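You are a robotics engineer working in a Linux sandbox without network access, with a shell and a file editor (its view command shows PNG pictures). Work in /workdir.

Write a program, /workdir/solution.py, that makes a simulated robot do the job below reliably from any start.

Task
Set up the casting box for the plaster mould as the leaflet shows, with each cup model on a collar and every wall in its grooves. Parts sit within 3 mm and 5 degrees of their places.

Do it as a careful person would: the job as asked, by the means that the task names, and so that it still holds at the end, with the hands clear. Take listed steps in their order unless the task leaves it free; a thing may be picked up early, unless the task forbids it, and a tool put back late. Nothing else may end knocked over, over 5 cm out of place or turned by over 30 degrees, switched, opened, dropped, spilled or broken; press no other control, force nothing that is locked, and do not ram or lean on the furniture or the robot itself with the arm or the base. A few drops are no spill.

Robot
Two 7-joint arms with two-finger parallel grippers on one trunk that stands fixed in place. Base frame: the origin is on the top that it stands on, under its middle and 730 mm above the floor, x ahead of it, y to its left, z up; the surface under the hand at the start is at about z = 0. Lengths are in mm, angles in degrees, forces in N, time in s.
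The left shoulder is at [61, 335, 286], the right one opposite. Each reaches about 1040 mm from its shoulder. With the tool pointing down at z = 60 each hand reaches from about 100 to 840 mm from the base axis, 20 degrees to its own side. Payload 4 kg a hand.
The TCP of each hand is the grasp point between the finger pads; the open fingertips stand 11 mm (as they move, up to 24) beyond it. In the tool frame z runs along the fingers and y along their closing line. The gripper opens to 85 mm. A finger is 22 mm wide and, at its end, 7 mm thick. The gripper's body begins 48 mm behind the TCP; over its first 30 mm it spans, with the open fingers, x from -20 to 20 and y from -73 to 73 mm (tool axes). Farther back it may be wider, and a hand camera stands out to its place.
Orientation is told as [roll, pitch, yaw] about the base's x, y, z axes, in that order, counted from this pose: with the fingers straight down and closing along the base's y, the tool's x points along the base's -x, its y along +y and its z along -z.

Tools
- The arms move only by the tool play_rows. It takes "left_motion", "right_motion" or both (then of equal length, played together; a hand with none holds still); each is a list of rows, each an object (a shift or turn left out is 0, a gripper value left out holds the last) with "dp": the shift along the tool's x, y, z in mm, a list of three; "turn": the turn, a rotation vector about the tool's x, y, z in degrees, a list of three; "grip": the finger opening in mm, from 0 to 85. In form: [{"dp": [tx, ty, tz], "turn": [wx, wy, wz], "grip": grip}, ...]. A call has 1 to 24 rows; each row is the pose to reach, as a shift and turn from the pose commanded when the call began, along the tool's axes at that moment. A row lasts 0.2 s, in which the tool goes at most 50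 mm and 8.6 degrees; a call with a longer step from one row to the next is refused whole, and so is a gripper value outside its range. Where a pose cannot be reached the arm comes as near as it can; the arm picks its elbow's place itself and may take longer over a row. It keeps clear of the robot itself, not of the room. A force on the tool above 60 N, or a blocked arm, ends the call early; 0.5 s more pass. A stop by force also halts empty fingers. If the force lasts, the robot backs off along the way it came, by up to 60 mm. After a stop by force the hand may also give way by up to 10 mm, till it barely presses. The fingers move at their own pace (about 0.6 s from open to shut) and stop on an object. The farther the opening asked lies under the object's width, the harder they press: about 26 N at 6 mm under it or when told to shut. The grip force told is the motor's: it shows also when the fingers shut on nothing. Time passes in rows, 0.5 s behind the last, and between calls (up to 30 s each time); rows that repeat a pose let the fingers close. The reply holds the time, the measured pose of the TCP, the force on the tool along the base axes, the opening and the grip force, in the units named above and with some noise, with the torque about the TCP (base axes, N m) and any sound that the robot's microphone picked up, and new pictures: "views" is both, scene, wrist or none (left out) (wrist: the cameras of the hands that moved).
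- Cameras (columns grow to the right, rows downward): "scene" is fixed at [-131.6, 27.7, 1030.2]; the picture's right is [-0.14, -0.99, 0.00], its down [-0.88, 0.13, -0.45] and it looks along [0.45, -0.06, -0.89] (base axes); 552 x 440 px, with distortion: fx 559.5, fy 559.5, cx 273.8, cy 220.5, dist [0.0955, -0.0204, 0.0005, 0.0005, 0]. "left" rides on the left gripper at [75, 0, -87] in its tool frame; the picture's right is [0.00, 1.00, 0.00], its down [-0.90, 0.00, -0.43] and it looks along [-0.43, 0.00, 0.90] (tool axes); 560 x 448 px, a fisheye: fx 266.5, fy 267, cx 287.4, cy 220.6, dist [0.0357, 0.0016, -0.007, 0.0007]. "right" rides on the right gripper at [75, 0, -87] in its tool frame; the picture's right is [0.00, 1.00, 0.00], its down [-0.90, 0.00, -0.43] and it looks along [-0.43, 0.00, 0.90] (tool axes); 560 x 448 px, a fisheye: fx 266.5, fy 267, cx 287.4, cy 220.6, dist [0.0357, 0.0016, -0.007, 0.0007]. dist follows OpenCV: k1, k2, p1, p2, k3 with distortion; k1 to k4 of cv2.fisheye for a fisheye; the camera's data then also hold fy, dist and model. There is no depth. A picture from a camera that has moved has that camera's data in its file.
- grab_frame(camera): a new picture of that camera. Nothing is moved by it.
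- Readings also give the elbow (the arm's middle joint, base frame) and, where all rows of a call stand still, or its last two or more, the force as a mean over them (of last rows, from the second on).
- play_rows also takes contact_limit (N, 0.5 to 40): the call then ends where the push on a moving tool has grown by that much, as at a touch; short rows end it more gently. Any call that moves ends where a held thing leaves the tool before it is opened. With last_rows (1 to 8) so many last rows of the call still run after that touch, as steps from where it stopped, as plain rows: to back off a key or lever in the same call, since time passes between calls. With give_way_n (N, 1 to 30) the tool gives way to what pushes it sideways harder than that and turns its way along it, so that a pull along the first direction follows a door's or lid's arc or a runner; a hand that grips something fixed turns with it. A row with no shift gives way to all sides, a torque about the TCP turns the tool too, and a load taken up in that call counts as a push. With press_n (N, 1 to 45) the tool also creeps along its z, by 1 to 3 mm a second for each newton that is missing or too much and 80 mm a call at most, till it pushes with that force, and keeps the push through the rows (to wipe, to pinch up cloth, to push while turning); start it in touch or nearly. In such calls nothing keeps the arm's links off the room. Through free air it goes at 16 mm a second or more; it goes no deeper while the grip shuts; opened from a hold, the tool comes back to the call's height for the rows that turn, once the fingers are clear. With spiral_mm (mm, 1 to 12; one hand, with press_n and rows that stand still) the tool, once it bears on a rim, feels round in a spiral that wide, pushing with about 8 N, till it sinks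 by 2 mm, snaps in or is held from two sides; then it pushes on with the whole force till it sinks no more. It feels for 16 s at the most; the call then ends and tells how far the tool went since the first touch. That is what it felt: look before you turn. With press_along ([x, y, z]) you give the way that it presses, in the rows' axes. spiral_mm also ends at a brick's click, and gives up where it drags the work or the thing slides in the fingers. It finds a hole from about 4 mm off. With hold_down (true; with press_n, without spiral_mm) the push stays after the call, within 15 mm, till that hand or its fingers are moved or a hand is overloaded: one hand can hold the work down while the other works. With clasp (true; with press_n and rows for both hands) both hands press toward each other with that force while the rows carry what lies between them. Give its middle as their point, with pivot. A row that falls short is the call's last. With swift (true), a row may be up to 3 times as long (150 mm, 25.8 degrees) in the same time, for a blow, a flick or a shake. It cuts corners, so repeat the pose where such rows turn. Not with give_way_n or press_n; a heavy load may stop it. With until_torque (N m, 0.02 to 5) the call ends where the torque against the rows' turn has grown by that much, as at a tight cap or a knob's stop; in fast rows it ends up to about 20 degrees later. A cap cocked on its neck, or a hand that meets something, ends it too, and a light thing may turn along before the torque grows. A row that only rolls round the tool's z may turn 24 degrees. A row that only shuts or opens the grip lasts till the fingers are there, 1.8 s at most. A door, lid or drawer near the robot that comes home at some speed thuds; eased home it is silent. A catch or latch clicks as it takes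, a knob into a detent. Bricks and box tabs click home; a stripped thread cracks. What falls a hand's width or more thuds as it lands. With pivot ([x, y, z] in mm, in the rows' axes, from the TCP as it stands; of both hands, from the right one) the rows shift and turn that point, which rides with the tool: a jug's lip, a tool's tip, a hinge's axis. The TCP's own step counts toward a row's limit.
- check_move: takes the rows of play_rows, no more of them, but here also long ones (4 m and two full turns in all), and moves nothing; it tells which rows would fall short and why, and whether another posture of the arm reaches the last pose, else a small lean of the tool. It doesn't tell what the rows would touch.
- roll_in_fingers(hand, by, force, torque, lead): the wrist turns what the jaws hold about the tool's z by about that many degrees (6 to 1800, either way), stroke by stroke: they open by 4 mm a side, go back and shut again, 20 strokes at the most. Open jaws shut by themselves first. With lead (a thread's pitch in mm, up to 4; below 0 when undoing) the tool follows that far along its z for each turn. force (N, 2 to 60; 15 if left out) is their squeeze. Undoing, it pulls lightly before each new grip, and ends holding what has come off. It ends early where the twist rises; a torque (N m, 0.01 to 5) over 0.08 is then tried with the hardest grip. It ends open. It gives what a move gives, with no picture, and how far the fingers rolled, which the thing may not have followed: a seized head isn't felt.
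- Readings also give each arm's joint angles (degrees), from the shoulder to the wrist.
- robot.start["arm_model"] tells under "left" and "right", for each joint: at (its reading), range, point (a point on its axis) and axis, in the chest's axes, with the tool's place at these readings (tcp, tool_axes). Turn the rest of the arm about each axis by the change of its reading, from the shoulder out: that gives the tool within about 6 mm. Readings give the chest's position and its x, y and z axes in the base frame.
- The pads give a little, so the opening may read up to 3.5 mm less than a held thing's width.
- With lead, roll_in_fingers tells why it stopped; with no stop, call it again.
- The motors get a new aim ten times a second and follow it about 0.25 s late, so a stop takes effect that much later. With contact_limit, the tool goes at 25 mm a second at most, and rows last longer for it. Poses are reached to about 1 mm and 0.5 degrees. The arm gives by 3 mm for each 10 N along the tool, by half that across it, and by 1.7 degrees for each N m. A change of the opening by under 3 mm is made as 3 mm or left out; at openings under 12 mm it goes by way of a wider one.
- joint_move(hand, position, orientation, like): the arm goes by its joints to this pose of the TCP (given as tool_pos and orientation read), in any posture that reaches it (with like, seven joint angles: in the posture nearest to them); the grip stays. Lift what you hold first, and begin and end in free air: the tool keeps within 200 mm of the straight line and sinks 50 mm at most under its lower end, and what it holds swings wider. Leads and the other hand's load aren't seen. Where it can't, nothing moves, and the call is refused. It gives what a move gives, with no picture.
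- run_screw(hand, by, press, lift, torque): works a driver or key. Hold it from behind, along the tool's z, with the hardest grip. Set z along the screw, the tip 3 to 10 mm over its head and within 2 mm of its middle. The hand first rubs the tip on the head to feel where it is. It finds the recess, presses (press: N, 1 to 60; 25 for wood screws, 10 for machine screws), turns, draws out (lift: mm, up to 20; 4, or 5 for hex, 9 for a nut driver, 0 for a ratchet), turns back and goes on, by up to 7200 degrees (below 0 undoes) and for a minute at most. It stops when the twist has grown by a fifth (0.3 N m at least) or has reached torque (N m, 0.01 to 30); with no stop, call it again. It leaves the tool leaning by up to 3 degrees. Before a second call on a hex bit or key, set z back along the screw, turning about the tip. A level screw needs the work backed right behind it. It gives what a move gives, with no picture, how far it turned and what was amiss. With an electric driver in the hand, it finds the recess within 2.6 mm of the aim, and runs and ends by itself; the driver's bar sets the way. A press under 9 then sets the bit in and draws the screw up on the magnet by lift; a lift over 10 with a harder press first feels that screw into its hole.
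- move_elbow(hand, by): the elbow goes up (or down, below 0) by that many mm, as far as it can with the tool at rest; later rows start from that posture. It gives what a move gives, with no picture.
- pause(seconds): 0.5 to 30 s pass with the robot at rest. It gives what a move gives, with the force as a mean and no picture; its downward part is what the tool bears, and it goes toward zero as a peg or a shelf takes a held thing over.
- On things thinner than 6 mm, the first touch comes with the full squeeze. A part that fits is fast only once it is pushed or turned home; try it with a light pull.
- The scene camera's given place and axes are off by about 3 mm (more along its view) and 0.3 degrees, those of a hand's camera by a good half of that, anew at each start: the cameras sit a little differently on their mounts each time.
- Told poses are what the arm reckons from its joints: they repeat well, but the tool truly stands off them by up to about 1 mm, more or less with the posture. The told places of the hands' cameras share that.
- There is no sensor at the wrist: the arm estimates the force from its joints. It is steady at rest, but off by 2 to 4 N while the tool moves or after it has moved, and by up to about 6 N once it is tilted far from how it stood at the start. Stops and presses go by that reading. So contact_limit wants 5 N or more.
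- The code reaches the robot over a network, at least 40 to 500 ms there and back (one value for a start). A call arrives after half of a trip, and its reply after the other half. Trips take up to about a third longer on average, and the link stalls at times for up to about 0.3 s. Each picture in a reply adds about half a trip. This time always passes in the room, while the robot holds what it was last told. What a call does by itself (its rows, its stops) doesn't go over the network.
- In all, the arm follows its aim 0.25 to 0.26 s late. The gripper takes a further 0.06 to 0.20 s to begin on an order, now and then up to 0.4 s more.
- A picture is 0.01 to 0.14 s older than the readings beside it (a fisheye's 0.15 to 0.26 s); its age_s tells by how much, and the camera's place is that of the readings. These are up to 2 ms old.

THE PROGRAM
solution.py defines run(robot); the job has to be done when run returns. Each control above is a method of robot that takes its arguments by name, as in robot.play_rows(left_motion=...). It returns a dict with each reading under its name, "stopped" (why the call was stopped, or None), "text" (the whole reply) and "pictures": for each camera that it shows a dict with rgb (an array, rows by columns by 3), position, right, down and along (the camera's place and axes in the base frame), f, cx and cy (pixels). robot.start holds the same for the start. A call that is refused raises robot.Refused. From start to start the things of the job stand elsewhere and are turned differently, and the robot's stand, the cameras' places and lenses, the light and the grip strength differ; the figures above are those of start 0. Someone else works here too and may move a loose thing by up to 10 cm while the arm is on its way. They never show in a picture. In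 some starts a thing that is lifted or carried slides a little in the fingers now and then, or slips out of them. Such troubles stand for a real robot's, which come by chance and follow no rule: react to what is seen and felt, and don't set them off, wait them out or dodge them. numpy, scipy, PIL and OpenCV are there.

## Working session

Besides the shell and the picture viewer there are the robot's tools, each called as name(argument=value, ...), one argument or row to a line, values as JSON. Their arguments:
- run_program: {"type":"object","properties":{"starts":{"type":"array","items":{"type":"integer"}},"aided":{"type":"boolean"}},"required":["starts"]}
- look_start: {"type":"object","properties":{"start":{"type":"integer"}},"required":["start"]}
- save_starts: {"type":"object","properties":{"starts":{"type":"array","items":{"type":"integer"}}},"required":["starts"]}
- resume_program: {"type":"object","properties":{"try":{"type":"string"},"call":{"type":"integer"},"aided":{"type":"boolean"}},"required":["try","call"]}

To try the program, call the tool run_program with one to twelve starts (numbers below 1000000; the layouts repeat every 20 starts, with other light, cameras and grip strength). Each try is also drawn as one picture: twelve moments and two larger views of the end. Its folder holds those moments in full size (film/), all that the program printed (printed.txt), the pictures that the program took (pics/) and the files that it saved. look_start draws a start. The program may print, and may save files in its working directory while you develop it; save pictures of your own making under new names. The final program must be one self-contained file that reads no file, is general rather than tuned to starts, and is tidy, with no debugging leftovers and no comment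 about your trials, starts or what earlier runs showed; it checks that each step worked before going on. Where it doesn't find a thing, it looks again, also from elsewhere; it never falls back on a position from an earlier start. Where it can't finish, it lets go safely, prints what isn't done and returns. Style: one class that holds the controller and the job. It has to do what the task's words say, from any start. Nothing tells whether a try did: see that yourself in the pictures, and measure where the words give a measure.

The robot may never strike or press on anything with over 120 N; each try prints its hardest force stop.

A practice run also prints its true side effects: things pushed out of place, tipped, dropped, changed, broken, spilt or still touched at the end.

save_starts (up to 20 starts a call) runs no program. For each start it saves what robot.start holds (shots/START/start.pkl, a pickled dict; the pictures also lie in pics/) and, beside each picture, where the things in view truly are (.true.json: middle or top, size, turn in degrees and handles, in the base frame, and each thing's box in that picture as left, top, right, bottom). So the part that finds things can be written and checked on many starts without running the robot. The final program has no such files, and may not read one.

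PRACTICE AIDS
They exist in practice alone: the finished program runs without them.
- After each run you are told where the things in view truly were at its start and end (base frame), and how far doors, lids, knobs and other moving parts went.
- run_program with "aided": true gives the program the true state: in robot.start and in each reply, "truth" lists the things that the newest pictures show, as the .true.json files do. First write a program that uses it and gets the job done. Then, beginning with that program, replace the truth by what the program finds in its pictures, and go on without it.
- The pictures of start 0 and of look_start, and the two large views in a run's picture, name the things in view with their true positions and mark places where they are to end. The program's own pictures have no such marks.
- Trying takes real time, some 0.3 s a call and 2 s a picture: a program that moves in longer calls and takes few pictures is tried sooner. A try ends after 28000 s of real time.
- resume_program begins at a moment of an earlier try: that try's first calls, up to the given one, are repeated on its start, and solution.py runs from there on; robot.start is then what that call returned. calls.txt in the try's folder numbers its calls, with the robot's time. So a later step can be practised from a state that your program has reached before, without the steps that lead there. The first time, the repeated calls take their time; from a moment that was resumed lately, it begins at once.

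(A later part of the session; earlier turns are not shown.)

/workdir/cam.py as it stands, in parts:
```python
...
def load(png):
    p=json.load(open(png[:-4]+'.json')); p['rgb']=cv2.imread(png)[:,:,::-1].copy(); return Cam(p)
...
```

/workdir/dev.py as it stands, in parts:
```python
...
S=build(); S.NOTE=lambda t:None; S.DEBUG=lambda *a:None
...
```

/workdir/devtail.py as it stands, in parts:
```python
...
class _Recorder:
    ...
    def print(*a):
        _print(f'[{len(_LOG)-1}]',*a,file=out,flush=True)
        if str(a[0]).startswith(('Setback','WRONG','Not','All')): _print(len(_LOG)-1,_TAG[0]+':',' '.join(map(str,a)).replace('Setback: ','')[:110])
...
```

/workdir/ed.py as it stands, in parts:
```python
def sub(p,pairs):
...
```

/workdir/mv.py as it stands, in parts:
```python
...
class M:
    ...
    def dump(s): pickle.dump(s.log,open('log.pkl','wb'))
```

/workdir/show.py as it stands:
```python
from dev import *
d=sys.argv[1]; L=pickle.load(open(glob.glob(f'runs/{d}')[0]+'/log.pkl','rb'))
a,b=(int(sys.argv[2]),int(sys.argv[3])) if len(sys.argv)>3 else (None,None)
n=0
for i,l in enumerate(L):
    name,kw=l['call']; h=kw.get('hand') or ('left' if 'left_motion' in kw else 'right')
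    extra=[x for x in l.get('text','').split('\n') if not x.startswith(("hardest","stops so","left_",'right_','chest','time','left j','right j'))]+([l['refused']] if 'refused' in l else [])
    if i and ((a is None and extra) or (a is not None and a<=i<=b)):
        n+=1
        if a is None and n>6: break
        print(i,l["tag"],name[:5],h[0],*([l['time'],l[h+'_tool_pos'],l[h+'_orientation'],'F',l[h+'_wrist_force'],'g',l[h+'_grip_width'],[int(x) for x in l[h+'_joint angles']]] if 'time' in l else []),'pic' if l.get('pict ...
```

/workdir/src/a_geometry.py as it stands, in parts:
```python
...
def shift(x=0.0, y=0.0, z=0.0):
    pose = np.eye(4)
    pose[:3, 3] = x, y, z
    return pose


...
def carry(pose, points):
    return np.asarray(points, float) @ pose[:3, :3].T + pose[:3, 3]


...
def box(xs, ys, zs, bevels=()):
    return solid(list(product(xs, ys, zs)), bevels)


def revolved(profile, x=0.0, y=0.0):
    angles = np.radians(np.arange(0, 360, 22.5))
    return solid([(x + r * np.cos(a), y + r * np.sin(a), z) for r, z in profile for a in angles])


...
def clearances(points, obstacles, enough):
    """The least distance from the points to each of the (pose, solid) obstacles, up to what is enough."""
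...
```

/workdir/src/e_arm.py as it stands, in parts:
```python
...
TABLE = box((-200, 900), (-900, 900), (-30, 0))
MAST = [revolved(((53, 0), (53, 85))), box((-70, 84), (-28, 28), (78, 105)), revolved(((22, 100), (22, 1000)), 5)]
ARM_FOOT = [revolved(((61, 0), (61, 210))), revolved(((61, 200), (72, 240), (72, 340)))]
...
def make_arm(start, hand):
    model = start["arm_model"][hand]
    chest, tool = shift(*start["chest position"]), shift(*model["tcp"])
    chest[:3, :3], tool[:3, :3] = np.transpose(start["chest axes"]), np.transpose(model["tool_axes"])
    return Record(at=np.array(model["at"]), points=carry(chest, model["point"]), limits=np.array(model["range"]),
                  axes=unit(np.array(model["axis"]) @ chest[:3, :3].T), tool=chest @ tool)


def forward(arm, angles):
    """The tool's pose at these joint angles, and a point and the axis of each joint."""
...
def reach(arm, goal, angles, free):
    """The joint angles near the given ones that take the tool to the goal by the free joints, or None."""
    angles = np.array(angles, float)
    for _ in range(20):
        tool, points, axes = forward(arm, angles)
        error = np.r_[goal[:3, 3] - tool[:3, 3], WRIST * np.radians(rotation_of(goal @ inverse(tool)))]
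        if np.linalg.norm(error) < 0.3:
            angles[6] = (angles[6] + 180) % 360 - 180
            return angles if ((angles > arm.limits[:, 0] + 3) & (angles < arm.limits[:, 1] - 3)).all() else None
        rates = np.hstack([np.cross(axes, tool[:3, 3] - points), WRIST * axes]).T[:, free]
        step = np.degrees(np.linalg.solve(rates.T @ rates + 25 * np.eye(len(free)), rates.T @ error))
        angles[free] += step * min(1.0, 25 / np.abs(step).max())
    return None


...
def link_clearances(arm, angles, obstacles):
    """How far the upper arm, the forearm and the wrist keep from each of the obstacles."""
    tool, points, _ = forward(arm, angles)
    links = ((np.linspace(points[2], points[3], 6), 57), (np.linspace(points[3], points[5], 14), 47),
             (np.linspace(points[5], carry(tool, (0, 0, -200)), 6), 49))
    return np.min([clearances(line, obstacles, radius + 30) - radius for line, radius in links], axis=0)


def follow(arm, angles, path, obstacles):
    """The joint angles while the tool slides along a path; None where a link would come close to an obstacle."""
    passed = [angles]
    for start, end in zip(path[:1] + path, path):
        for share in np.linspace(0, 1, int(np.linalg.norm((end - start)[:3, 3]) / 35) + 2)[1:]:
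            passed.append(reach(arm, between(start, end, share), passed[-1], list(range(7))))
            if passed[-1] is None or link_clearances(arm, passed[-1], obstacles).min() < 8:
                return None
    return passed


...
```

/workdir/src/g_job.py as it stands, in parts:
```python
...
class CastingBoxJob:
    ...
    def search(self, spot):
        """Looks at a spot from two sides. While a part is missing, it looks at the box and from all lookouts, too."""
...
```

```bash
cd /workdir && cat runs/022_start35/log.txt | cut -c1-170 | sed -n 1,90p; python show.py 022_start35 96 132 | cut -c1-260
```

```text
[26] stains -0.2679818329711755 -0.32119974022110304
[26] board [309.98  64.83  -0.54] 89.93140625632475 base [220.01  72.06  10.71] -109.03760306679769
[26] base [-0.   -0.   -0.02 -0.01 -0.    0.  ] 0.78 1553
[26] found long wall [324.97 356.12  23.96] 0
[26] found long wall [387.46 356.22  23.97] 2
[26] found short wall [264.97 355.45  23.38] 0
[26] found short wall [204.65 355.97  23.57] 0
[26] found collar [ 209.6  -219.99   11.27] 0
[26] found collar [ 221.77 -122.25   11.15] 0
[26] found red cup [ 153.08 -325.61    6.9 ] 24
[26] found tie bar [414.74  -5.6   11.38] 0
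[26] found tie bar [415.26 174.91  11.  ] 0
[26] found post [ 299.8  -215.37   10.7 ] 0
[26] found post [ 299.7  -130.01   10.54] 0
[26] found post [ 384.84 -215.67   10.88] 0
[26] found post [ 384.52 -130.35   11.  ] 0
[26] found grey cup [ 392.52 -321.43   11.87] 0
[26] collar right [ 221.77 -122.25   11.15] (0, 0, 0) 0 cost 28 89.8
[30] part [ 0.23  0.5   0.77  0.01 -0.01  0.  ] 0.87 135
[30] part [ 0.04 -0.02  0.02  0.    0.    0.  ] 0.84 270
[32] part [-0.   -0.29 -0.17  0.01 -0.02  0.  ] 0.83 134
[32] part [-0.01  0.13  0.03 -0.01  0.01  0.  ] 0.83 404
[33] grip [ 0.09  0.04 -0.39 -0.05  0.09  0.2 ] 55.8
[38] held [ 0.3   0.05 -0.3  -0.    0.02 -0.  ] 0.78 0.77 118
[38] base [0.55 0.19 0.72 0.44 0.07 0.05] 0.9 304
[41] lower [-0.21 -0.04 31.63 -0.19  0.25  0.09] [ 0.03  0.15 -0.17 -0.05  0.21  0.09] True [-1.9, 0.1, 2.0]
[44] base [-0.51  0.31 -0.24  0.07  0.02 -0.03] 0.86 505
[44] seat collar [ 0.04  0.19  0.2  -0.12 -0.01  0.  ] 0.97 82
[44] collar right [ 209.6  -219.99   11.27] (-35, 0, 0) 35 cost 48 160.8
[50] part [ 0.06  0.39  0.36  0.03 -0.02  0.  ] 0.84 137
[50] part [-0.05 -0.12 -0.09  0.01 -0.    0.  ] 0.84 274
[52] part [ 1.99 11.16  0.54 -0.02 -0.    0.  ] 0.0 137
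[52] Setback: the collar is not where it was.
[60] base [ 0.24 -0.61 -0.69 -0.23  0.08  0.14] 0.81 144
[60] gone collar [ 209.61 -219.72   11.53] 0.0 272
[60] found collar [ 216.19 -158.62   11.2 ] 0
[60] collar right [ 216.19 -158.62   11.2 ] (-25, 0, 0) 25 cost 41 213.5
[64] part [-0.03  0.22  0.58  0.02  0.    0.  ] 0.83 137
[64] part [-0.08  0.03 -0.03  0.01  0.    0.  ] 0.85 274
[66] part [ 0.41  0.05  0.11 -0.    0.    0.  ] 0.8 137
[66] part [-0.25  0.04  0.01  0.04  0.03  0.  ] 0.81 411
[67] grip [ 0.59  0.41 -0.22 -0.02 -0.    0.2 ] 56.1
[72] held [ 0.79  0.1  -0.5  -0.01  0.03  0.  ] 0.79 0.79 109
[72] base [-0.41  0.04  0.96 -0.07  0.22 -0.37] 0.87 264
[75] lower [-0.29  0.13 32.22 -0.17 -0.02 -0.02] [ 0.2   0.35  0.42 -0.08 -0.18 -0.04] True [-1.6, -1.9, 3.6]
[78] base [-0.02  0.26 -0.23  0.1  -0.14  0.04] 0.86 535
[78] seat collar [-0.49  0.06  0.21  0.1  -0.15  0.  ] 0.95 79
[81] base [ 0.96  0.22  0.28  0.06 -0.42  0.2 ] 0.84 653
[83] base [-1.02 -1.29 -0.22 -0.29  0.23 -0.11] 0.85 643
[83] seat collar [ 0.13  0.21  0.19 -0.24  0.1   0.  ] 0.95 170
[83] seat collar [-0.35 -0.01  0.   -0.05 -0.15  0.  ] 0.96 167
[83] grey cup right [ 392.56 -322.53   12.04] (0, 0, 0) 0 cost 19 283.7
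[87] part [ 0.78  0.5  -0.08  0.03 -0.02 -0.  ] 0.73 111
[87] part [-0.01  0.01 -0.01  0.01 -0.01  0.  ] 0.74 214
[89] part [-0.3  -0.45  0.14 -0.04  0.01  0.  ] 0.74 111
[89] part [ 0.13  0.22  0.01  0.03 -0.03  0.  ] 0.71 325
[90] grip [ 0.21 -0.08  0.31 -0.01  0.04 -0.2 ] 47.6
[95] held [ 0.27  0.04 -0.27 -0.02 -0.25 -0.  ] 0.78 0.78 82
[95] base [ 0.8   1.29  0.26  0.32 -0.1   0.06] 0.86 438
[98] lower [-0.47 -0.52 18.18 -0.01 -0.02  0.05] [ 0.36  0.18  0.28  0.13 -0.05  0.05] True [-0.4, -1.3, 2.2]
[101] base [-0.54 -0.07 -0.4   0.07  0.01  0.05] 0.85 583
[101] seat grey cup [-0.28  0.31  0.43 -0.01  0.37 -0.  ] 0.74 80
[101] red cup right [ 153.43 -327.38    7.45] (-65, 0, 0) 41 cost 88 322.9
[108] Setback: the right hand fell short: stopped in row 5 (right hand): the arm was blocked (upper arm on something outside); the commanded pose is now the measured one.
[116] base [0. 0. 0. 0. 0. 0.] 0.0 11
[116] red cup right [ 153.65 -326.62    7.47] (-65, 0, 0) 44 cost 98 367.1
[121] part [-0.67 -1.33  1.81 -2.19 -2.2  -0.01] 0.84 118
[121] part [-1.33  1.07 -0.36  1.17  1.35 -0.04] 0.84 252
[123] part [ 2.25 -0.91  0.46  0.03 -3.38 -0.02] 0.77 141
[123] part [-2.02  0.94 -0.29  0.24  3.12 -0.03] 0.77 392
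[124] grip [-0.18 -0.07  0.12  0.24 -0.27  0.24] 47.9
[131] Setback: it found no way there; nothing moved.
[148] base [ 0.03 -0.69 -0.62 -0.31  0.03 -0.08] 0.8 1323
[148] red cup right [ 154.24 -325.89    9.23] (-65, 0, 0) 42 cost 103 459.8
[153] Setback: the right hand fell short: stopped in row 5 (right hand): the arm was blocked (upper arm on something outside); the commanded pose is now the measured one.
[161] base [0. 0. 0. 0. 0. 0.] 0.0 11
[161] red cup right [ 152.75 -326.11    7.11] (-65, 0, 0) 45 cost 114 497.4
[166] part [-1.37 -0.7   1.74 -1.29 -1.92 -0.01] 0.87 118
[166] part [-0.86  0.44 -0.33  0.63  0.91 -0.02] 0.84 252
[168] part [ 2.45 -1.06  0.94  0.97 -1.9  -0.02] 0.71 141
[168] part [-1.78  0.65 -0.81 -1.48  0.96  0.  ] 0.77 392
[169] grip [ 0.57 -0.57 -0.01 -0.5  -0.97 -0.04] 47.9
[175] Setback: it found no way there; nothing moved.
[190] base [-0.62  0.64  0.57 -0.2   0.51 -0.1 ] 0.81 264
[190] red cup right [ 152.06 -326.79    6.69] (-65, 0, 0) 42 cost 118 581.5
[195] Setback: the right hand fell short: stopped in row 5 (right hand): the arm was blocked (upper arm on something outside); the commanded pose is now the measured one.
[203] base [0. 0. 0. 0. 0. 0.] 0.0 11
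[203] red cup right [ 152.73 -325.64    7.23] (72, 0, 0) 52 cost 127 620.1
[208] part [-1.17  0.07  1.47  0.65 -0.32  0.  ] 0.84 133
[208] part [ 0.37 -0.12 -0.23  0.07  0.    0.  ] 0.82 267
96 lower grey cup play_ r 313.3 [206.8, 33.3, 97.5] [0.2, 0.2, 146.0] F [0.8, -0.4, -1.4] g 47.6 [67, 28, -1, 113, 1, 37, -103]  
97 lower grey cup play_ r 314.8 [206.9, 32.1, 90.1] [0.2, 0.2, 146.0] F [0.4, 0.0, -1.6] g 47.6 [67, 29, -1, 114, 1, 36, -103]  
98 lower grey cup play_ r 318.2 [207.3, 33.0, 72.2] [0.1, 0.1, 146.0] F [-0.4, -1.3, 2.2] g 47.6 [67, 31, -1, 115, 1, 33, -103]  
99 release grey cup play_ r 319.4 [207.3, 33.1, 70.1] [0.1, 0.1, 146.0] F [0.1, 0.0, -0.1] g 58.1 [67, 31, -1, 115, 1, 33, -103]  
100 release grey cup play_ r 321.2 [206.7, 33.3, 131.2] [0.0, 0.1, 146.0] F [-1.3, 0.9, -1.1] g 58.1 [67, 24, -1, 111, 0, 43, -102]  
101 release grey cup play_ r 322.9 [206.7, 32.7, 130.2] [0.0, 0.1, 146.0] F [-0.5, 0.5, -1.6] g 84.7 [67, 24, -1, 111, 0, 43, -102] pic 
102 approach red cup play_ r 327.4 [206.4, 32.6, 163.4] [0.0, 0.1, 146.0] F [-0.5, 1.4, -1.1] g 84.7 [67, 21, -1, 109, 0, 49, -102]  
103 approach red cup joint r 330.5 [302.0, -107.3, 175.1] [16.0, 3.6, 157.2] F [-2.0, 0.9, -1.3] g 84.7 [68, 23, 25, 108, 0, 63, -67]  
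104 approach red cup joint r 332.6 [339.1, -247.9, 185.7] [26.8, -3.0, 154.6] F [-1.4, 1.0, -1.4] g 84.7 [56, 26, 36, 108, 1, 70, -44]  
105 approach red cup joint r 337.4 [194.0, -326.9, 172.4] [0.3, -41.0, 179.5] F [-0.2, -1.1, -1.6] g 84.7 [41, 32, 56, 125, -13, 77, 28]  
106 approach red cup check r  every row is in reach
107 approach red cup play_ r 339.0 [194.1, -326.9, 172.4] [0.3, -41.0, 179.5] F [-0.3, -0.9, -1.6] g 84.7 [41, 32, 56, 125, -13, 77, 28] pic 
108 approach red cup play_ r 341.3 [196.5, -322.7, 86.0] [-0.7, -40.3, -178.9] F [-0.5, 1.1, -1.0] g 63.9 [34, 44, 47, 128, -24, 63, 36] pic the right upper arm leant on something, up to 74 N stopped in row 5 (right hand): the arm was blocked (upper arm on som
109 recover play_ r 343.1 [215.7, -322.9, 109.1] [-0.6, -40.3, -179.0] F [-0.6, 1.2, -1.8] g 63.9 [35, 42, 49, 124, -21, 69, 33]  the right upper arm leant on something, up to 50 N
110 search play_ r 344.5 [215.9, -322.9, 173.6] [-0.6, -40.1, -179.1] F [-1.4, 0.8, -1.5] g 63.9 [40, 33, 55, 121, -14, 78, 28]  
111 search play_ r 345.9 [215.8, -322.8, 173.4] [-0.6, -40.3, -179.0] F [-1.5, 0.7, -1.5] g 84.7 [40, 33, 55, 121, -14, 79, 28]  
112 search joint r 348.6 [234.7, -342.0, 200.0] [15.5, -29.8, 154.0] F [-1.5, 1.0, -1.1] g 84.7 [37, 22, 50, 120, -7, 77, -2]  
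113 search joint r 354.1 [269.8, -323.1, 180.2] [-0.1, 0.2, 90.0] F [-1.0, 0.8, -0.2] g 84.7 [13, -2, 10, 136, 1, 46, -93]  
114 search play_ r 355.3 [269.8, -323.1, 180.1] [0.0, 0.2, 90.0] F [-1.1, 0.9, -0.1] g 84.7 [13, -2, 10, 136, 1, 46, -93] pic 
115 search joint r 365.7 [269.7, -322.7, 180.0] [0.1, 0.2, -90.0] F [-0.5, 0.8, -1.0] g 84.7 [8, -2, 6, 136, 0, 46, 88]  
116 search play_ r 367.1 [269.8, -322.7, 180.0] [0.1, 0.2, -90.0] F [-0.5, 1.0, -1.0] g 84.7 [8, -2, 6, 136, 0, 46, 88] pic 
117 approach red cup joint r 372.1 [255.7, -368.0, 196.2] [-10.3, -6.9, -119.4] F [0.2, 1.2, -0.8] g 84.7 [3, 3, 11, 127, 2, 60, 66]  
118 approach red cup joint r 376.3 [185.0, -359.4, 179.9] [-15.9, -41.9, 163.0] F [1.3, 0.1, -0.6] g 84.7 [-44, 25, -18, 124, -3, 74, 3]  
119 approach red cup check r  every row is in reach
120 approach red cup play_ r 377.9 [185.1, -359.5, 179.9] [-15.9, -41.8, 163.1] F [1.2, 0.2, -0.6] g 84.7 [-44, 25, -18, 124, -3, 74, 3] pic 
121 approach red cup play_ r 380.1 [184.8, -359.6, 76.6] [-15.9, -41.9, 163.1] F [0.3, 2.8, 0.5] g 63.9 [-41, 41, -14, 127, 0, 55, 2] pic 
122 approach red cup play_ r 381.4 [184.9, -357.7, 74.5] [-16.6, -43.1, 163.6] F [1.2, 2.3, 0.8] g 63.9 [-41, 43, -14, 126, 0, 55, 2]  
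123 approach red cup play_ r 384.6 [154.4, -332.7, 35.4] [-16.7, -43.1, 163.6] F [0.9, 1.5, 0.0] g 63.9 [-39, 49, -13, 133, 0, 42, 2] pic 
124 grip red cup play_ r 386.4 [154.6, -332.8, 35.4] [-16.7, -43.1, 163.6] F [0.8, 1.9, -0.1] g 47.9 [-39, 49, -13, 133, 0, 42, 2]  
125 grip red cup play_ r 388.1 [154.6, -332.7, 60.5] [-16.6, -43.1, 163.5] F [1.0, 1.3, -0.7] g 47.9 [-40, 44, -14, 134, 0, 46, 2]  
126 carry red cup play_ r 390.3 [154.0, -332.4, 188.0] [-16.6, -43.0, 163.5] F [1.3, 0.4, -2.4] g 47.9 [-44, 22, -19, 129, -4, 73, 3]  
127 carry red cup joint r 397.8 [188.7, -331.2, 181.9] [-18.7, -35.6, -164.1] F [0.0, 0.9, -1.1] g 47.9 [-25, 22, -21, 124, 0, 73, 12]  
128 carry red cup joint r 401.3 [136.4, -203.9, 188.3] [-10.4, -12.8, -105.3] F [-0.4, 0.5, -2.4] g 47.9 [27, 1, -22, 133, -4, 61, 25]  
129 carry red cup joint r 404.8 [-10.2, -171.7, 203.5] [2.9, 7.5, -42.3] F [0.8, 1.0, -1.1] g 47.9 [84, -19, -18, 141, -10, 49, 41]  
130 carry red cup joint r 408.4 [-206.4, 56.1, 326.9] [15.3, -10.4, 5.0] F [0.8, 0.6, -1.3] g 47.9 [109, 22, -39, 83, 32, 79, 33]  
131 carry red cup joint r   it found no way there; nothing moved
132 put back joint r 413.1 [-32.2, -91.8, 269.6] [15.1, -16.1, -10.2] F [-0.8, 0.2, -1.3] g 47.9 [96, -2, -38, 120, 21, 67, 27]  
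```

View /workdir/runs/022_start35/film.png

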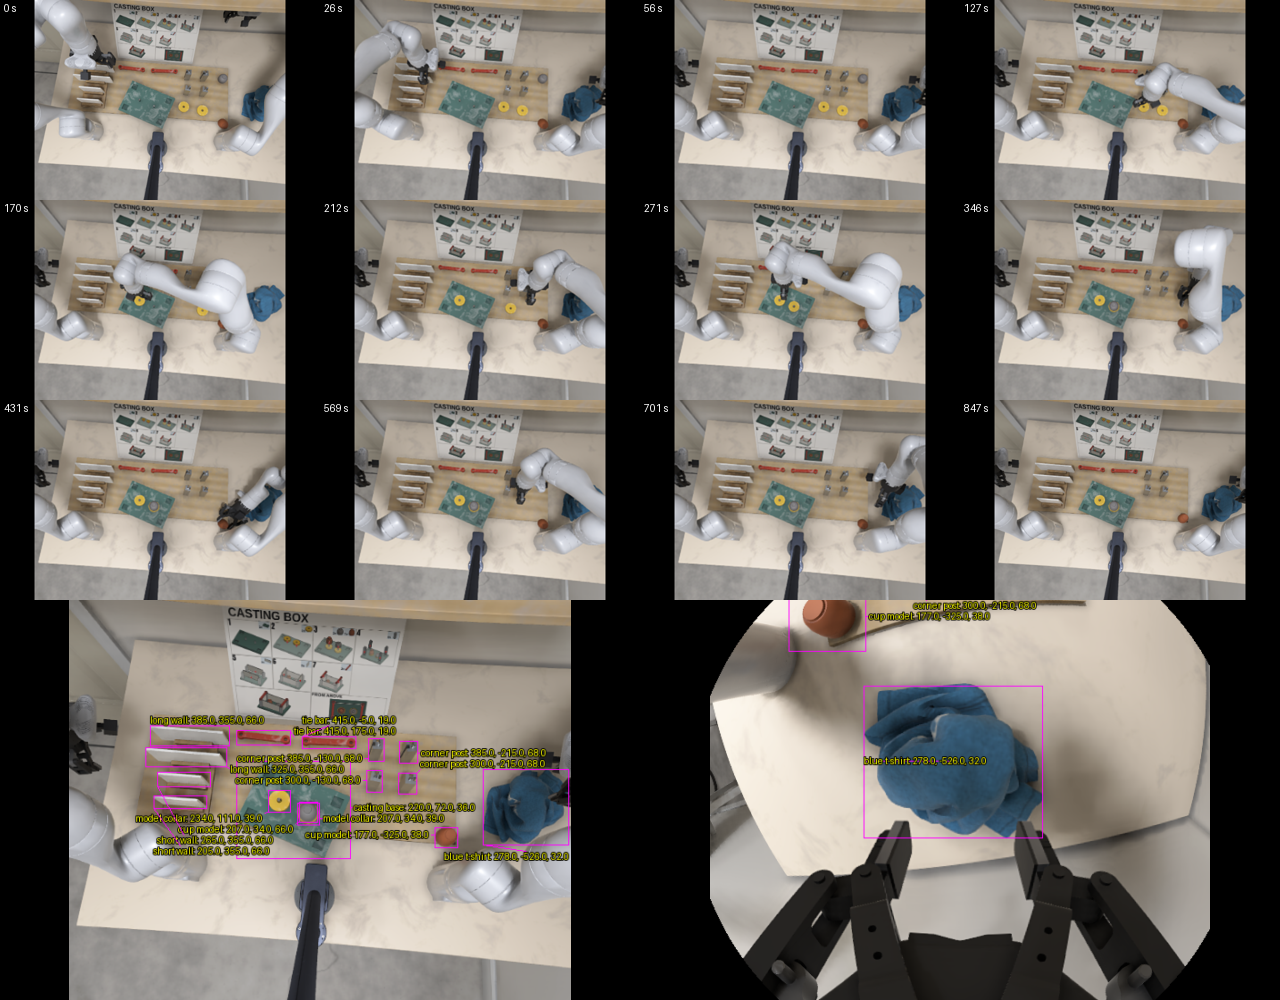

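```bash
cd /workdir && cat > t5.py <<'E'
from dev import *
import re,os
for d in sorted(glob.glob('runs/0*_start*')):
    if not os.path.exists(d+'/log.pkl') or int(d[5:8])<8: continue
    if not os.path.exists(d+'/calls.txt'): continue
    try: t=open(d+'/log.txt').read()
    except: continue
    m=re.search(r'board \[\s*([-\d.]+)\s+([-\d.]+)',t)
    if not m: continue
    L=pickle.load(open(d+'/log.pkl','rb'))
    bx,by=map(float,m.groups()); fr=S.shift(bx,by)
    room=[(fr,b) for b in (S.SHELF,*S.BRACKETS,S.LEAFLET)]+[(np.eye(4),b) for b in S.MAST]
    for i,l in enumerate(L):
        tx=l.get('text','')
        k=re.search(r'the (left|right) ([a-z ]+) leant on something, up to (\d+)',tx)
        if k and l['stopped']:
            h=k.group(1); arm=S.make_arm(L[0],h); a=np.array(l[h+'_joint angles'])
            tool,pts,_=S.forward(arm,a)
            print(d[5:],i,h,k.group(2),k.group(3),a.round().astype(int),'elbow',(pts[3]-[bx,by,0]).round(),np.array(l[h+'_elbow'])-[bx,by,0],S.link_clearances(arm,a,room).round()[:4])
E
python t5.py; python - <<'E'
from dev import *
L=pickle.load(open('/workdir/runs/022_start35/log.pkl','rb'))
arm=S.make_arm(L[0],'right'); 
print(S.forward(arm,np.zeros(7))[1].round(), S.forward(arm,np.zeros(7))[2].round(2), arm.limits)
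E
```

```text
014_start6 89 right upper arm 68 [-25  43 -37 128   7  56 -34] elbow [   5. -523.  596.] [   5.35 -523.34  596.  ] [-3. -7. 30. 30.]
014_start6 100 right upper arm 70 [-25  43 -37 128   6  57 -34] elbow [   5. -522.  596.] [   5.05 -522.34  596.2 ] [-3. -7. 30. 30.]
014_start6 111 right upper arm 71 [-26  43 -38 128   7  57 -34] elbow [   6. -525.  594.] [   5.25 -525.34  594.1 ] [-3. -8. 30. 30.]
014_start6 123 right upper arm 70 [-25  43 -37 128   6  56 -34] elbow [   6. -522.  596.] [   5.15 -522.24  596.  ] [-3. -8. 30. 30.]
014_start6 134 right upper arm 110 [-25  43 -36 128   6  56 -34] elbow [   5. -520.  597.] [   4.05 -520.04  597.1 ] [-3. -7. 30. 30.]
018_start35 106 right upper arm 68 [ 24  39  28 137 -21  46  26] elbow [  -2. -294.  610.] [  -1.93 -294.07  609.8 ] [-0. 30. 30. 30.]
018_start35 120 right upper arm 69 [ 23  39  28 137 -20  47  25] elbow [  -1. -295.  610.] [  -1.23 -294.27  610.1 ] [-1. 30. 30. 30.]
022_start35 108 right upper arm 74 [ 35  45  48 129 -24  64  36] elbow [   2. -231.  581.] [   0.92 -230.83  580.9 ] [ 6. 30. 30. 30.]
022_start35 153 right upper arm 68 [ 35  45  49 128 -24  66  37] elbow [   2. -230.  580.] [   2.12 -229.93  580.1 ] [ 6. 30. 30. 30.]
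022_start35 195 right upper arm 86 [ 36  43  50 128 -21  67  34] elbow [ -10. -232.  590.] [  -8.98 -231.83  590.  ] [13. 30. 30. 30.]
022_start35 232 right upper arm 70 [ 36  44  50 127 -22  68  35] elbow [  -5. -230.  586.] [  -4.98 -229.93  586.  ] [10. 30. 30. 30.]
022_start35 245 right upper arm 74 [ 35  45  48 128 -24  66  36] elbow [   2. -228.  578.] [   2.12 -227.83  579.1 ] [ 7. 30. 30. 30.]
[[  60. -330.  158.]
 [  60. -335.  286.]
 [  60. -342.  496.]
 [  60. -335.  707.]
 [  60. -329.  915.]
 [  60. -329. 1021.]
 [  60. -329. 1188.]] [[ 0.  0.  1.]
 [ 0.  1.  0.]
 [-0. -0. -1.]
 [ 0.  1.  0.]
 [-0. -0. -1.]
 [ 0.  1. -0.]
 [-0. -0. -1.]] [[-175.  175.]
 [-126.  126.]
 [-175.  175.]
 [   2.  145.]
 [-175.  175.]
 [-117.  117.]
 [-175.  175.]]
```

```bash
cd /workdir && python show.py 022_start31 165 204 | cut -c1-230; grep -n "" runs/022_start31/log.txt | sed -n 1,22p | cut -c1-150; awk -F'[][]' '$2>=170 && $2<=215' runs/022_start31/log.txt | cut -c1-170
```

```text
165 lower post play_ r 446.3 [278.2, -86.1, 134.6] [-0.3, 14.7, 180.0] F [0.7, 0.0, -1.5] g 26.0 [54, 14, -6, 131, 29, 29, -85]  
166 lower post play_ r 447.7 [277.8, -86.0, 126.5] [-0.1, 15.1, -180.0] F [1.3, -0.3, -2.3] g 26.0 [56, 15, -4, 132, 31, 28, -88]  
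167 lower post play_ r 450.2 [277.7, -85.6, 119.1] [-0.1, 15.0, -180.0] F [0.9, -0.1, -1.2] g 26.0 [57, 16, -3, 132, 33, 26, -89]  stopped in row 8 (right hand): the force on the tool changed by as much as was asked; the commanded
168 lower post play_ r 452.6 [277.7, -85.6, 111.3] [-0.1, 15.1, -180.0] F [0.5, -0.8, -1.2] g 26.0 [58, 18, -2, 133, 34, 24, -91]  
169 release post play_ r 453.9 [277.8, -85.6, 111.0] [-0.1, 15.1, -180.0] F [0.5, -0.6, 0.0] g 35.6 [58, 18, -2, 133, 34, 24, -92]  
170 release post play_ r 455.7 [262.1, -86.1, 169.2] [-0.2, 15.1, -179.9] F [2.0, 0.6, -1.5] g 35.6 [55, 8, -8, 129, 24, 37, -83]  
171 release post play_ r 457.6 [262.3, -86.2, 168.8] [-0.1, 15.1, -180.0] F [2.0, 0.7, -1.4] g 85.3 [55, 8, -8, 129, 24, 37, -82] pic 
172 search joint r 461.8 [269.9, -86.1, 179.7] [-0.1, 0.0, 89.8] F [-0.1, -1.7, 0.1] g 85.3 [49, 11, 0, 119, 0, 48, -139]  
173 search play_ r 463.0 [269.9, -86.1, 179.8] [-0.2, 0.0, 89.9] F [0.0, -1.7, 0.1] g 85.3 [49, 11, 0, 119, 0, 48, -139] pic 
174 search joint r 473.4 [270.0, -85.8, 179.6] [0.3, -0.1, -89.8] F [0.6, -0.2, -0.3] g 85.3 [48, 11, 0, 119, 0, 48, 40]  
175 search play_ r 474.6 [270.0, -85.8, 179.6] [0.3, -0.1, -89.8] F [0.6, -0.2, -0.4] g 85.3 [48, 11, 0, 119, 0, 48, 40] pic 
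176 approach post joint r 479.5 [348.9, -180.5, 174.1] [0.2, 0.1, -97.8] F [1.1, 0.9, -0.2] g 85.3 [27, 12, 0, 119, 0, 47, 54]  
177 approach post check r  every row is in reach
178 approach post play_ r 481.1 [348.9, -180.6, 174.0] [0.3, 0.0, -97.7] F [1.2, 0.9, -0.1] g 85.3 [27, 12, 0, 119, 0, 47, 54] pic 
179 approach post play_ r 483.2 [349.1, -181.1, 159.6] [-0.1, 0.3, -97.8] F [2.5, 0.1, 0.9] g 42.1 [26, 14, 0, 121, 0, 44, 55] pic 
180 approach post play_ r 485.0 [348.8, -178.5, 154.7] [-0.1, 0.2, -97.7] F [2.0, 1.2, 1.1] g 42.1 [27, 15, 0, 121, 0, 43, 55]  
181 approach post play_ r 488.3 [349.2, -178.0, 99.3] [-0.1, 0.2, -97.8] F [1.0, 0.0, 1.4] g 42.1 [26, 22, 0, 125, 0, 32, 55] pic 
182 grip post play_ r 490.2 [349.4, -177.9, 99.5] [0.0, 0.3, -97.8] F [1.0, -0.1, 1.5] g 26.0 [26, 22, 0, 125, 0, 32, 55]  
183 grip post play_ r 491.8 [349.2, -177.8, 125.6] [0.0, 0.3, -97.7] F [1.8, -0.5, -0.1] g 26.0 [26, 18, 0, 123, 0, 37, 54]  
184 carry post play_ r 493.5 [349.1, -177.8, 239.7] [-0.1, 0.3, -97.7] F [1.3, -0.2, -1.7] g 26.0 [25, 7, -1, 112, 0, 60, 54]  
185 carry post joint r 496.2 [279.6, 110.4, 240.1] [0.6, -0.5, -89.7] F [2.1, 0.8, -0.9] g 26.0 [62, 28, -1, 82, 1, 70, 25]  
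186 carry post check r  every row is in reach
187 hover post play_ r 498.4 [280.5, 111.9, 142.6] [0.7, -0.2, -89.6] F [0.1, 0.3, 13.8] g 26.0 [62, 34, -2, 91, 2, 54, 24] pic 
188 put back play_ r 500.2 [280.0, 110.2, 231.9] [0.6, -0.4, -89.7] F [2.1, 1.9, -1.2] g 26.0 [61, 28, -3, 82, 2, 68, 24]  
189 put back play_ r 501.2 [280.4, 109.9, 239.9] [0.6, -0.4, -89.7] F [0.7, -1.0, -2.5] g 26.0 [62, 28, -1, 82, 1, 70, 25]  
190 put back joint r 503.9 [348.7, -178.4, 240.0] [-0.2, 0.3, -97.8] F [0.3, -0.4, -1.9] g 26.0 [27, 7, 0, 112, 0, 60, 55]  
191 put back play_ r 505.6 [349.5, -178.1, 134.3] [-0.2, 0.3, -97.7] F [0.2, -0.9, -2.5] g 26.0 [26, 17, 0, 123, 0, 39, 55]  
192 put back play_ r 507.8 [349.2, -178.3, 124.8] [-0.2, 0.2, -97.7] F [1.6, 0.4, -0.5] g 26.0 [26, 18, 0, 123, 0, 37, 55]  stopped in row 7 (right hand): the force on the tool changed by as much as was asked; the commanded pose n
193 put back play_ r 509.1 [349.3, -178.2, 124.7] [-0.3, 0.2, -97.7] F [2.1, 0.6, -0.9] g 35.6 [26, 18, 0, 123, 0, 37, 55]  
194 put back play_ r 510.7 [348.6, -178.0, 184.7] [-0.2, 0.3, -97.7] F [0.7, -0.6, -0.9] g 35.6 [26, 11, -1, 118, 0, 49, 55]  
195 search play_ r 512.4 [348.8, -177.9, 184.3] [-0.3, 0.2, -97.7] F [0.6, -0.6, -0.8] g 85.3 [26, 12, -1, 118, 0, 49, 55]  
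196 search joint r 523.9 [279.8, 109.7, 180.0] [-0.1, 0.2, 90.3] F [1.6, 0.4, 0.5] g 85.3 [64, 31, 1, 88, 0, 60, -152]  
197 search play_ r 525.1 [280.1, 110.2, 180.1] [-0.1, 0.2, 90.3] F [1.7, 0.4, 0.2] g 85.3 [64, 31, 1, 88, 0, 60, -152] pic 
198 search joint r 535.4 [280.5, 110.1, 179.6] [0.2, 0.0, -90.0] F [1.1, -1.7, -0.2] g 85.3 [62, 31, -1, 88, 1, 60, 25]  
199 search play_ r 536.6 [280.5, 110.1, 179.5] [0.2, 0.0, -90.0] F [1.1, -1.7, -0.2] g 85.3 [62, 31, -1, 88, 1, 60, 25] pic 
200 approach post joint r 540.1 [349.0, -179.4, 185.2] [-0.2, 0.5, -97.7] F [2.3, 0.1, 1.1] g 85.3 [26, 11, 0, 118, 0, 49, 55]  
201 approach post check r  every row is in reach
202 approach post play_ r 541.6 [349.1, -178.9, 185.1] [-0.2, 0.4, -97.7] F [2.3, 0.1, 1.3] g 85.3 [26, 11, 0, 118, 0, 49, 55] pic 
203 search joint r 551.8 [349.5, -178.8, 180.3] [-0.2, 0.0, 89.8] F [1.5, -1.6, 0.9] g 85.3 [29, 12, 2, 119, 0, 48, -116]  
204 search play_ r 553.0 [349.4, -178.8, 180.3] [-0.2, 0.0, 89.8] F [1.5, -1.7, 0.9] g 85.3 [29, 12, 2, 119, 0, 48, -116] pic 
1:[25] stains -0.32117210353414216 -0.37275380566716193
2:[25] board [359.74  14.59  -0.33] 89.8755571205911 base [340.57  11.09   9.92] -90.09816833315506
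3:[25] base [ 0.02  0.   -0.08  0.02  0.    0.  ] 0.65 1659
4:[25] found long wall [376.27 304.82  23.76] 1
5:[25] found long wall [436.77 304.72  23.79] 1
6:[25] found short wall [255.02 304.93  23.46] 0
7:[25] found short wall [315.36 304.76  23.67] 0
8:[25] found collar [ 183.05 -274.38    5.1 ] 13
9:[25] found collar [ 243.36 -176.24   10.39] 0
10:[25] found red cup [ 280.   -291.58   11.53] 0
11:[25] found tie bar [465.08 124.95  11.54] 0
12:[25] found tie bar [463.54 -52.94  11.87] 0
13:[25] found post [ 433.5  -262.75   11.88] 0
14:[25] found post [ 348.88 -262.67   11.08] 0
15:[25] found post [ 433.77 -181.22   11.58] 0
16:[25] found grey cup [ 374.7  -353.11   12.  ] 0
17:[25] collar right [ 243.36 -176.24   10.39] (-15, 0, 0) 15 cost 32 83.2
18:[29] part [ 1.21 -0.84  1.37  0.01 -0.03 -0.  ] 0.82 136
19:[29] part [ 0.47  0.24  0.18  0.   -0.    0.  ] 0.78 272
20:[31] part [-0.86 -1.15 -0.1   0.01 -0.03  0.  ] 0.79 136
21:[31] part [ 0.95  1.07  0.3  -0.05  0.03  0.  ] 0.69 408
22:[32] grip [-0.36  0.38  0.2   0.15 -0.15  0.07] 55.9
[171] base [ 0.44  0.29 -0.75  0.01 -0.04 -0.03] 0.82 969
[171] seat post [ 0.25  0.01 -0.25  0.   -0.16 -0.39] 0.85 154
[171] Setback: no post is to be had.
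[175] base [-0.01 -1.08 -2.36 -0.09 -0.31  0.12] 0.63 1684
[175] found post [ 349.4  -180.64   11.55] 0
[175] post right [ 349.4  -180.64   11.55] (0, 0, 0) 0 cost 9 474.6
[179] part [-2.54 -0.7   0.07 -0.07  0.12  0.23] 0.83 172
[179] part [-0.24 -0.17  0.03 -0.07  0.17 -0.06] 0.84 345
[181] part [ 0.19  0.4  -0.19 -0.07  0.12 -0.07] 0.81 167
[181] part [-0.44 -0.35  0.24 -0.03  0.08 -0.07] 0.78 512
[182] grip [-0.15 -0.1   0.28 -0.08  0.25 -0.13] 26.0
[187] Setback: the right hand fell short: its way is barred.
[188] Setback: the right hand fell short: its way is barred.
[199] base [-1.09 -1.45  0.03 -1.17  0.26 -0.35] 0.58 1447
[199] post right [ 348.96 -177.81   37.19] (0, 0, 0) 0 cost 9 536.6
[202] other post [ 348.96 -177.81   37.19] 0.4 172
[202] Setback: a post is not where it was.
[206] base [ 1.63  1.42  1.24  0.8  -0.03  0.2 ] 0.78 667
[206] gone post [ 348.96 -177.81   37.19] 0.36 358
[206] found post [ 346.34 -188.78   11.55] 0
[206] post right [ 346.34 -188.78   11.55] (0, 0, 270) 0 cost 9 564.6
[210] part [-1.45  0.94  0.02 -0.    0.03 -0.92] 0.88 175
[210] part [-0.07  0.09  0.07 -0.    0.05 -0.23] 0.88 352
[212] part [ 0.07 -0.58 -0.46  0.    0.01 -0.1 ] 0.87 172
[212] part [-0.07  0.31  0.19 -0.01  0.02  0.05] 0.86 524
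[213] grip [-0.09 -0.27  0.06 -0.07  0.18 -0.23] 26.0
```

```bash
cd /workdir && cat > t6.py <<'E'
from dev import *
import re,os
C=[];F=[]
for d in sorted(glob.glob('runs/0*_start*')):
    if not os.path.exists(d+'/log.pkl') or int(d[5:8])<8: continue
    try: t=open(d+'/log.txt').read()
    except: continue
    m=re.search(r'board \[\s*([-\d.]+)\s+([-\d.]+)',t)
    if not m: continue
    L=pickle.load(open(d+'/log.pkl','rb'))
    bx,by=map(float,m.groups())
    arms={h:S.make_arm(L[0],h) for h in S.HANDS}
    for i,l in enumerate(L):
        tx=l.get('text','')
        if 'time' not in l: continue
        k=re.search(r'the (left|right) ([a-z ]+) leant on something, up to (\d+)',tx)
        for h in S.HANDS:
            a=np.array(l[h+'_joint angles']); tool,pts,ax=S.forward(arms[h],a)
            rec=(pts-[bx,by,0],ax,a,d[5:],i,h)
            if k and k.group(1)==h and l['stopped']: C.append(rec)
            elif not k and pts[3,0]-bx>-40: F.append(rec)
pickle.dump((C,F),open('contacts.pkl','wb'))
print(len(C),len(F))
def dist(p): return np.hypot(max(0,55-p[0]),max(0,616-p[2]))
for Lh in (-50,-40,-30,-20,0,20,30,40,50):
    print(Lh,np.array([dist(p[3]+Lh*ax[3]) for p,ax,*_ in C]).round(),'free min',np.sort([dist(p[3]+Lh*ax[3]) for p,ax,*_ in F])[[0,3,10,30]].round())
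for p,ax,a,*r in C: print(r,ax[3].round(2))
E
python t6.py
```

```text
12 168
-50 [62. 62. 63. 62. 62. 56. 56. 57. 57. 69. 64. 56.] free min [50. 55. 62. 66.]
-40 [60. 60. 61. 60. 60. 56. 56. 57. 58. 68. 64. 57.] free min [55. 60. 62. 68.]
-30 [58. 58. 59. 58. 58. 56. 56. 58. 59. 68. 64. 58.] free min [60. 61. 63. 70.]
-20 [57. 56. 57. 56. 56. 56. 56. 60. 60. 68. 65. 60.] free min [60. 64. 65. 72.]
0 [54. 54. 54. 54. 54. 57. 57. 64. 64. 70. 67. 65.] free min [60. 65. 66. 76.]
20 [53. 52. 52. 52. 53. 58. 58. 70. 70. 73. 72. 71.] free min [59. 66. 67. 69.]
30 [52. 52. 52. 52. 53. 59. 59. 73. 73. 75. 74. 74.] free min [59. 62. 64. 68.]
40 [53. 52. 52. 52. 53. 60. 60. 76. 77. 77. 77. 78.] free min [55. 57. 60. 66.]
50 [53. 53. 52. 52. 53. 61. 61. 80. 80. 80. 80. 81.] free min [49. 53. 55. 65.]
['014_start6', 89, 'right'] [-0.06  0.91  0.42]
['014_start6', 100, 'right'] [-0.06  0.91  0.41]
['014_start6', 111, 'right'] [-0.06  0.91  0.42]
['014_start6', 123, 'right'] [-0.06  0.91  0.41]
['014_start6', 134, 'right'] [-0.05  0.91  0.4 ]
['018_start35', 106, 'right'] [-0.01  0.95 -0.3 ]
['018_start35', 120, 'right'] [-0.01  0.95 -0.3 ]
['022_start35', 108, 'right'] [ 0.05  0.85 -0.52]
['022_start35', 153, 'right'] [ 0.06  0.85 -0.53]
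['022_start35', 195, 'right'] [ 0.08  0.85 -0.52]
['022_start35', 232, 'right'] [ 0.07  0.84 -0.53]
['022_start35', 245, 'right'] [ 0.05  0.84 -0.53]
```

```bash
cd /workdir && for f in runs/*start15/log.txt runs/*start35/log.txt; do echo $f; grep -E "red cup (left|right)|All parts|Not done" $f | cut -c1-120| head -4; done; cat sim.py; cat ed.py; sed -n 296,312p src/g_job.py
```

```text
runs/*start15/log.txt
runs/015_start35/log.txt
runs/018_start35/log.txt
[82] red cup right [ 152.92 -325.77    7.14] lean -55 cost 106 255.5
[100] red cup right [ 144.74 -316.63    5.32] lean -55 cost 74 300.8
[114] red cup right [ 144.85 -316.66    4.95] lean -55 cost 90 343.9
[128] red cup right [ 144.66 -316.93    5.18] lean -55 cost 98 386.4
runs/022_start35/log.txt
[101] red cup right [ 153.43 -327.38    7.45] (-65, 0, 0) 41 cost 88 322.9
[116] red cup right [ 153.65 -326.62    7.47] (-65, 0, 0) 44 cost 98 367.1
[148] red cup right [ 154.24 -325.89    9.23] (-65, 0, 0) 42 cost 103 459.8
[161] red cup right [ 152.75 -326.11    7.11] (-65, 0, 0) 45 cost 114 497.4
# dry run of the planner with a perfect robot and true poses
from dev import *
import time,types
S.NOTE=lambda t:None
def world(i):
    s=pickle.load(open(f'shots/{i}/start.pkl','rb')); J=S.CastingBoxJob(types.SimpleNamespace(start=s)); T=truth(i)
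    lw=truths(i,'long wall'); J.board=at(max(t['centre'][0] for t in lw)-75,lw[0]['centre'][1]-290,0,90)
    b=truths(i,'base')[0]; J.base=at(*b['centre'][:2],11.5,b['yaw'])
    for k in S.SEARCH_ORDER:
        for t in truths(i,k):
            P=at(*t['centre'][:2],t['foot_top_z'][0],t['yaw'])
            if t['tilt']>3:
                r=28 if k=='collar' else 24; P=at(*t['centre'][:2],r*np.sin(np.radians(t['tilt'])),180)@S.turn(y=t['tilt']); P[0,3]+=t['size'][2]/2*np.sin(np.radians(t['tilt']))
            J.parts.append(S.Record(kind=k,pose=P,seat=None))
            if 'wall' in k: J.bays.append((P,S.HOLDER_BAY))
    return J
if __name__=='__main__':
  for i in map(int,sys.argv[1:]):
    J=world(i); t0=time.time(); out=[]
    for step in J.steps:
        while any(p.part is None for p in step):
            places=[p for p in step if p.part is None]
            if places[0].kind=='post': places=[min(places,key=lambda p:S.board_edge(J.board,S.carry(J.base,p.seat[:3,3])[:2])[0])]
            pl=J.plan(places)
            if pl is None: out.append('NONE '+places[0].kind); break
            out.append('%s%s%d/%d'%(pl.part.kind[:2],pl.hand[0].upper(),180.5-S.tilt_of(pl.way.tool),pl.cost))
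            pl.place=J.best_seat(pl.hand,pl.part.kind,pl.way.grip,places)[1]
            pl.part.seat=pl.place.seat; pl.part.pose=J.base@pl.place.seat; pl.place.part=pl.part
        else: continue
        break
    print(i,*out,round(time.time()-t0),flush=True)
def sub(p,pairs):
    p='/workdir/src/'+p; s=open(p).read()
    for a,b in pairs:
        if isinstance(a,tuple):
            i=s.index(a[0]); j=s.index(a[1],i) if a[1] else len(s); s=s[:i]+b+s[j:]
        else:
            assert a in s,a
            s=s.replace(a,b)
    open(p,'w').write(s)

    def effort(self, hand, pose, opening, load, limit, picking):
        """What speaks against picking up or setting down a load at this pose; infinite beyond the limit."""
        skin = hand_shape(round(opening)).skin
        _, standoff, _, lifted = stations = self.stations(pose, opening, load)
        if clearances(carry(pose, skin), [(np.eye(4), TABLE), (self.board, BOARD_AND_MARGIN)], 2).min() < 1.5:
            return np.inf
        obstacles, gaps = self.blockers() + self.bays + self.fixtures(), 14.0
        for passed in (pose, between(pose, standoff, 0.3), standoff, between(pose, lifted, 0.2),
                       between(pose, lifted, 0.5), lifted):
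            gaps = np.minimum(gaps, clearances(carry(passed, skin), obstacles, 14))
            if gaps.min() < 1.5 or 1.5 * (14 - gaps).sum() > limit:
                return np.inf
        postures = self.postures(hand, stations if picking else stations[::-1])
        if not postures:
            return np.inf
        strain = max(0.4 * max(0, abs(angles[6]) - 130) + max(0, angles[3] - 134) + 0.2 * abs(angles[2]) +grep: runs/*start15/log.txt: No such file or directory
```

```bash
cd /workdir && python - <<'E'
from ed import sub
sub('e_arm.py',[
("MAST = [revolved(((53, 0), (53, 85))), box((-70, 84), (-28, 28), (78, 105)), revolved(((22, 100), (22, 1000)), 5)]",
 "MAST = [revolved(((53, 0), (53, 85))), box((-70, 84), (-28, 28), (78, 105)), revolved(((22, 100), (22, 1000)), 5),\n        box((-600, 0), (-15, 15), (0, 1000))]"),
(("    tool, points, _ = forward(arm, angles)\n    links","def follow"),
'''    tool, points, axes = forward(arm, angles)
    upper_arm = np.vstack([np.linspace(points[2], points[3], 6), points[3] + np.outer((-40, -20, 25), axes[3])])
    links = ((upper_arm, 59), (np.linspace(points[3], points[5], 14), 47),
             (np.linspace(points[5], carry(tool, (0, 0, -200)), 6), 49))
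    return np.min([clearances(line, obstacles, radius + 30) - radius for line, radius in links], axis=0)


'''),
])
E
python - <<'E'
from dev import *
L=pickle.load(open('/workdir/runs/022_start35/log.pkl','rb'))
for h in S.HANDS:
    arm=S.make_arm(L[0],h); print(S.forward(arm,np.zeros(7))[1].round().tolist(), S.forward(arm,np.zeros(7))[2].round(2).tolist())
E
(python sim.py 0 1 2 3 4 5 6 7 8 9 & python sim.py 15 10 11 12 13 14 16 17 18 19; wait) | sort -n
```

```text
[[60.0, 330.0, 158.0], [60.0, 335.0, 286.0], [60.0, 342.0, 496.0], [60.0, 335.0, 707.0], [60.0, 329.0, 915.0], [60.0, 329.0, 1021.0], [60.0, 329.0, 1188.0]] [[0.0, 0.0, -1.0], [-0.0, 1.0, 0.0], [-0.0, 0.0, 1.0], [0.0, 1.0, -0.0], [0.0, 0.0, 1.0], [0.0, 1.0, -0.0], [0.0, 0.0, 1.0]]
[[60.0, -330.0, 158.0], [60.0, -335.0, 286.0], [60.0, -342.0, 496.0], [60.0, -335.0, 707.0], [60.0, -329.0, 915.0], [60.0, -329.0, 1021.0], [60.0, -329.0, 1188.0]] [[0.0, 0.0, 1.0], [0.0, 1.0, 0.0], [-0.0, -0.0, -1.0], [0.0, 1.0, 0.0], [-0.0, -0.0, -1.0], [0.0, 1.0, -0.0], [-0.0, -0.0, -1.0]]
0 coR15/44 coR35/51 grR0/19 reR15/29 poR0/9 poR0/10 poR15/20 poR15/19 loL0/9 loL0/9 shL0/10 shL15/24 tiL0/18 tiR0/26 36
1 coR15/35 coR15/62 grR0/18 reR35/44 poR0/9 poR0/9 poR15/20 poR15/19 loL0/9 loL0/9 shL0/10 shL15/24 tiL0/18 tiR0/18 33
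2 coR0/24 coR35/47 grR0/24 reR25/36 poR0/10 poR0/9 poR0/21 poR15/20 loL0/9 loL0/9 shL0/12 shL25/36 tiR0/18 tiL25/36 44
3 coR0/21 coR35/70 grR0/22 reR35/50 poR0/14 poR0/14 poR25/29 poR15/20 loL0/9 loL0/13 shL0/14 shL15/23 tiL0/18 tiR0/34 46
4 coR0/29 coR35/47 grR0/18 reR15/36 poR0/9 poR0/9 poR15/21 poR15/19 loL0/9 loL0/9 shL0/13 shL25/41 tiL0/18 tiR0/24 38
5 coR0/31 coR15/59 grR0/18 reR35/44 poR0/9 poR0/9 poR15/21 poR15/22 loL0/9 loL0/9 shL0/12 shL25/37 tiL0/18 tiR0/28 38
6 coR0/25 coR25/44 grR15/30 reL25/106 poR0/9 poR0/10 poR15/22 poR15/19 loL0/9 loL0/10 shL15/28 shL35/66 tiL0/18 tiR0/22 38
7 coR15/35 coR25/42 grR0/18 reR15/29 poR0/9 poR0/9 poR15/20 poR15/20 loL0/9 loL0/9 shL0/10 shL15/24 tiL0/18 tiR0/21 38
8 coR15/33 coR0/33 grR0/18 reR25/43 poR0/9 poR0/9 poR15/19 poR15/20 loL0/9 loL0/9 shL0/12 shL25/36 tiR0/18 tiL0/18 27
9 coR0/35 coR25/42 grR0/23 reR35/44 poR0/9 poR0/9 poR15/20 poR15/19 loL0/9 loL0/9 shL0/12 shL25/37 tiR0/18 tiL0/18 37
10 coR0/21 coR25/40 grR0/22 reR35/45 poR0/9 poR0/9 poR15/19 poR15/19 loL0/9 loL0/9 shL0/12 shL25/37 tiR0/18 tiL0/18 31
11 coR15/32 coR35/54 grR0/18 reR35/52 poR0/9 poR0/9 poR15/21 poR15/20 loL0/9 loL0/10 shL0/12 shL25/40 tiL15/50 tiR12/79 47
12 coR15/33 coR15/42 grR0/19 reR35/44 poR0/9 poR0/9 poR15/20 poR15/22 loL0/9 loL0/9 shL0/13 shL25/37 tiL25/37 tiR6/54 36
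13 coR0/26 coR15/32 grR0/27 reR25/42 poR0/9 poR0/9 poR0/21 poR15/19 loL0/9 loL0/9 shL0/12 shL25/36 tiL0/18 tiR0/28 44
14 coR0/21 coR15/37 reR15/29 grR0/32 poR0/9 poR0/9 poR0/21 poR0/21 loL0/9 loL0/9 shL0/10 shL15/24 tiL0/18 tiL0/18 28
15 coR0/29 coR35/47 grR0/18 reR55/100 poR0/9 poR0/10 poR15/20 poR15/23 loL0/9 loL0/12 shL15/28 shL35/66 tiL0/18 tiL0/19 31
16 coR15/38 coR15/38 grR0/22 reR15/29 poR0/9 poR0/9 poR15/24 poR15/20 loL0/9 loL0/9 shL0/9 shL0/16 tiL0/18 tiR0/18 48
17 coR15/41 coR25/45 grR0/19 reR45/56 poR0/9 poR0/9 poR0/21 poR15/19 loL0/9 loL0/9 shL0/11 shL15/28 tiL0/18 tiR15/50 37
18 coR0/29 coR45/54 grR0/18 reR0/25 poR0/9 poR0/9 poR15/20 poR15/19 loL0/9 loL0/9 shL0/13 shL25/42 tiR0/18 tiL0/18 27
19 coR0/34 coR35/53 grR0/28 reR25/44 poR0/9 poR0/9 poR15/20 poR15/21 loL0/9 loL0/10 shL0/12 shL25/37 tiL25/36 tiR19/79 34
```

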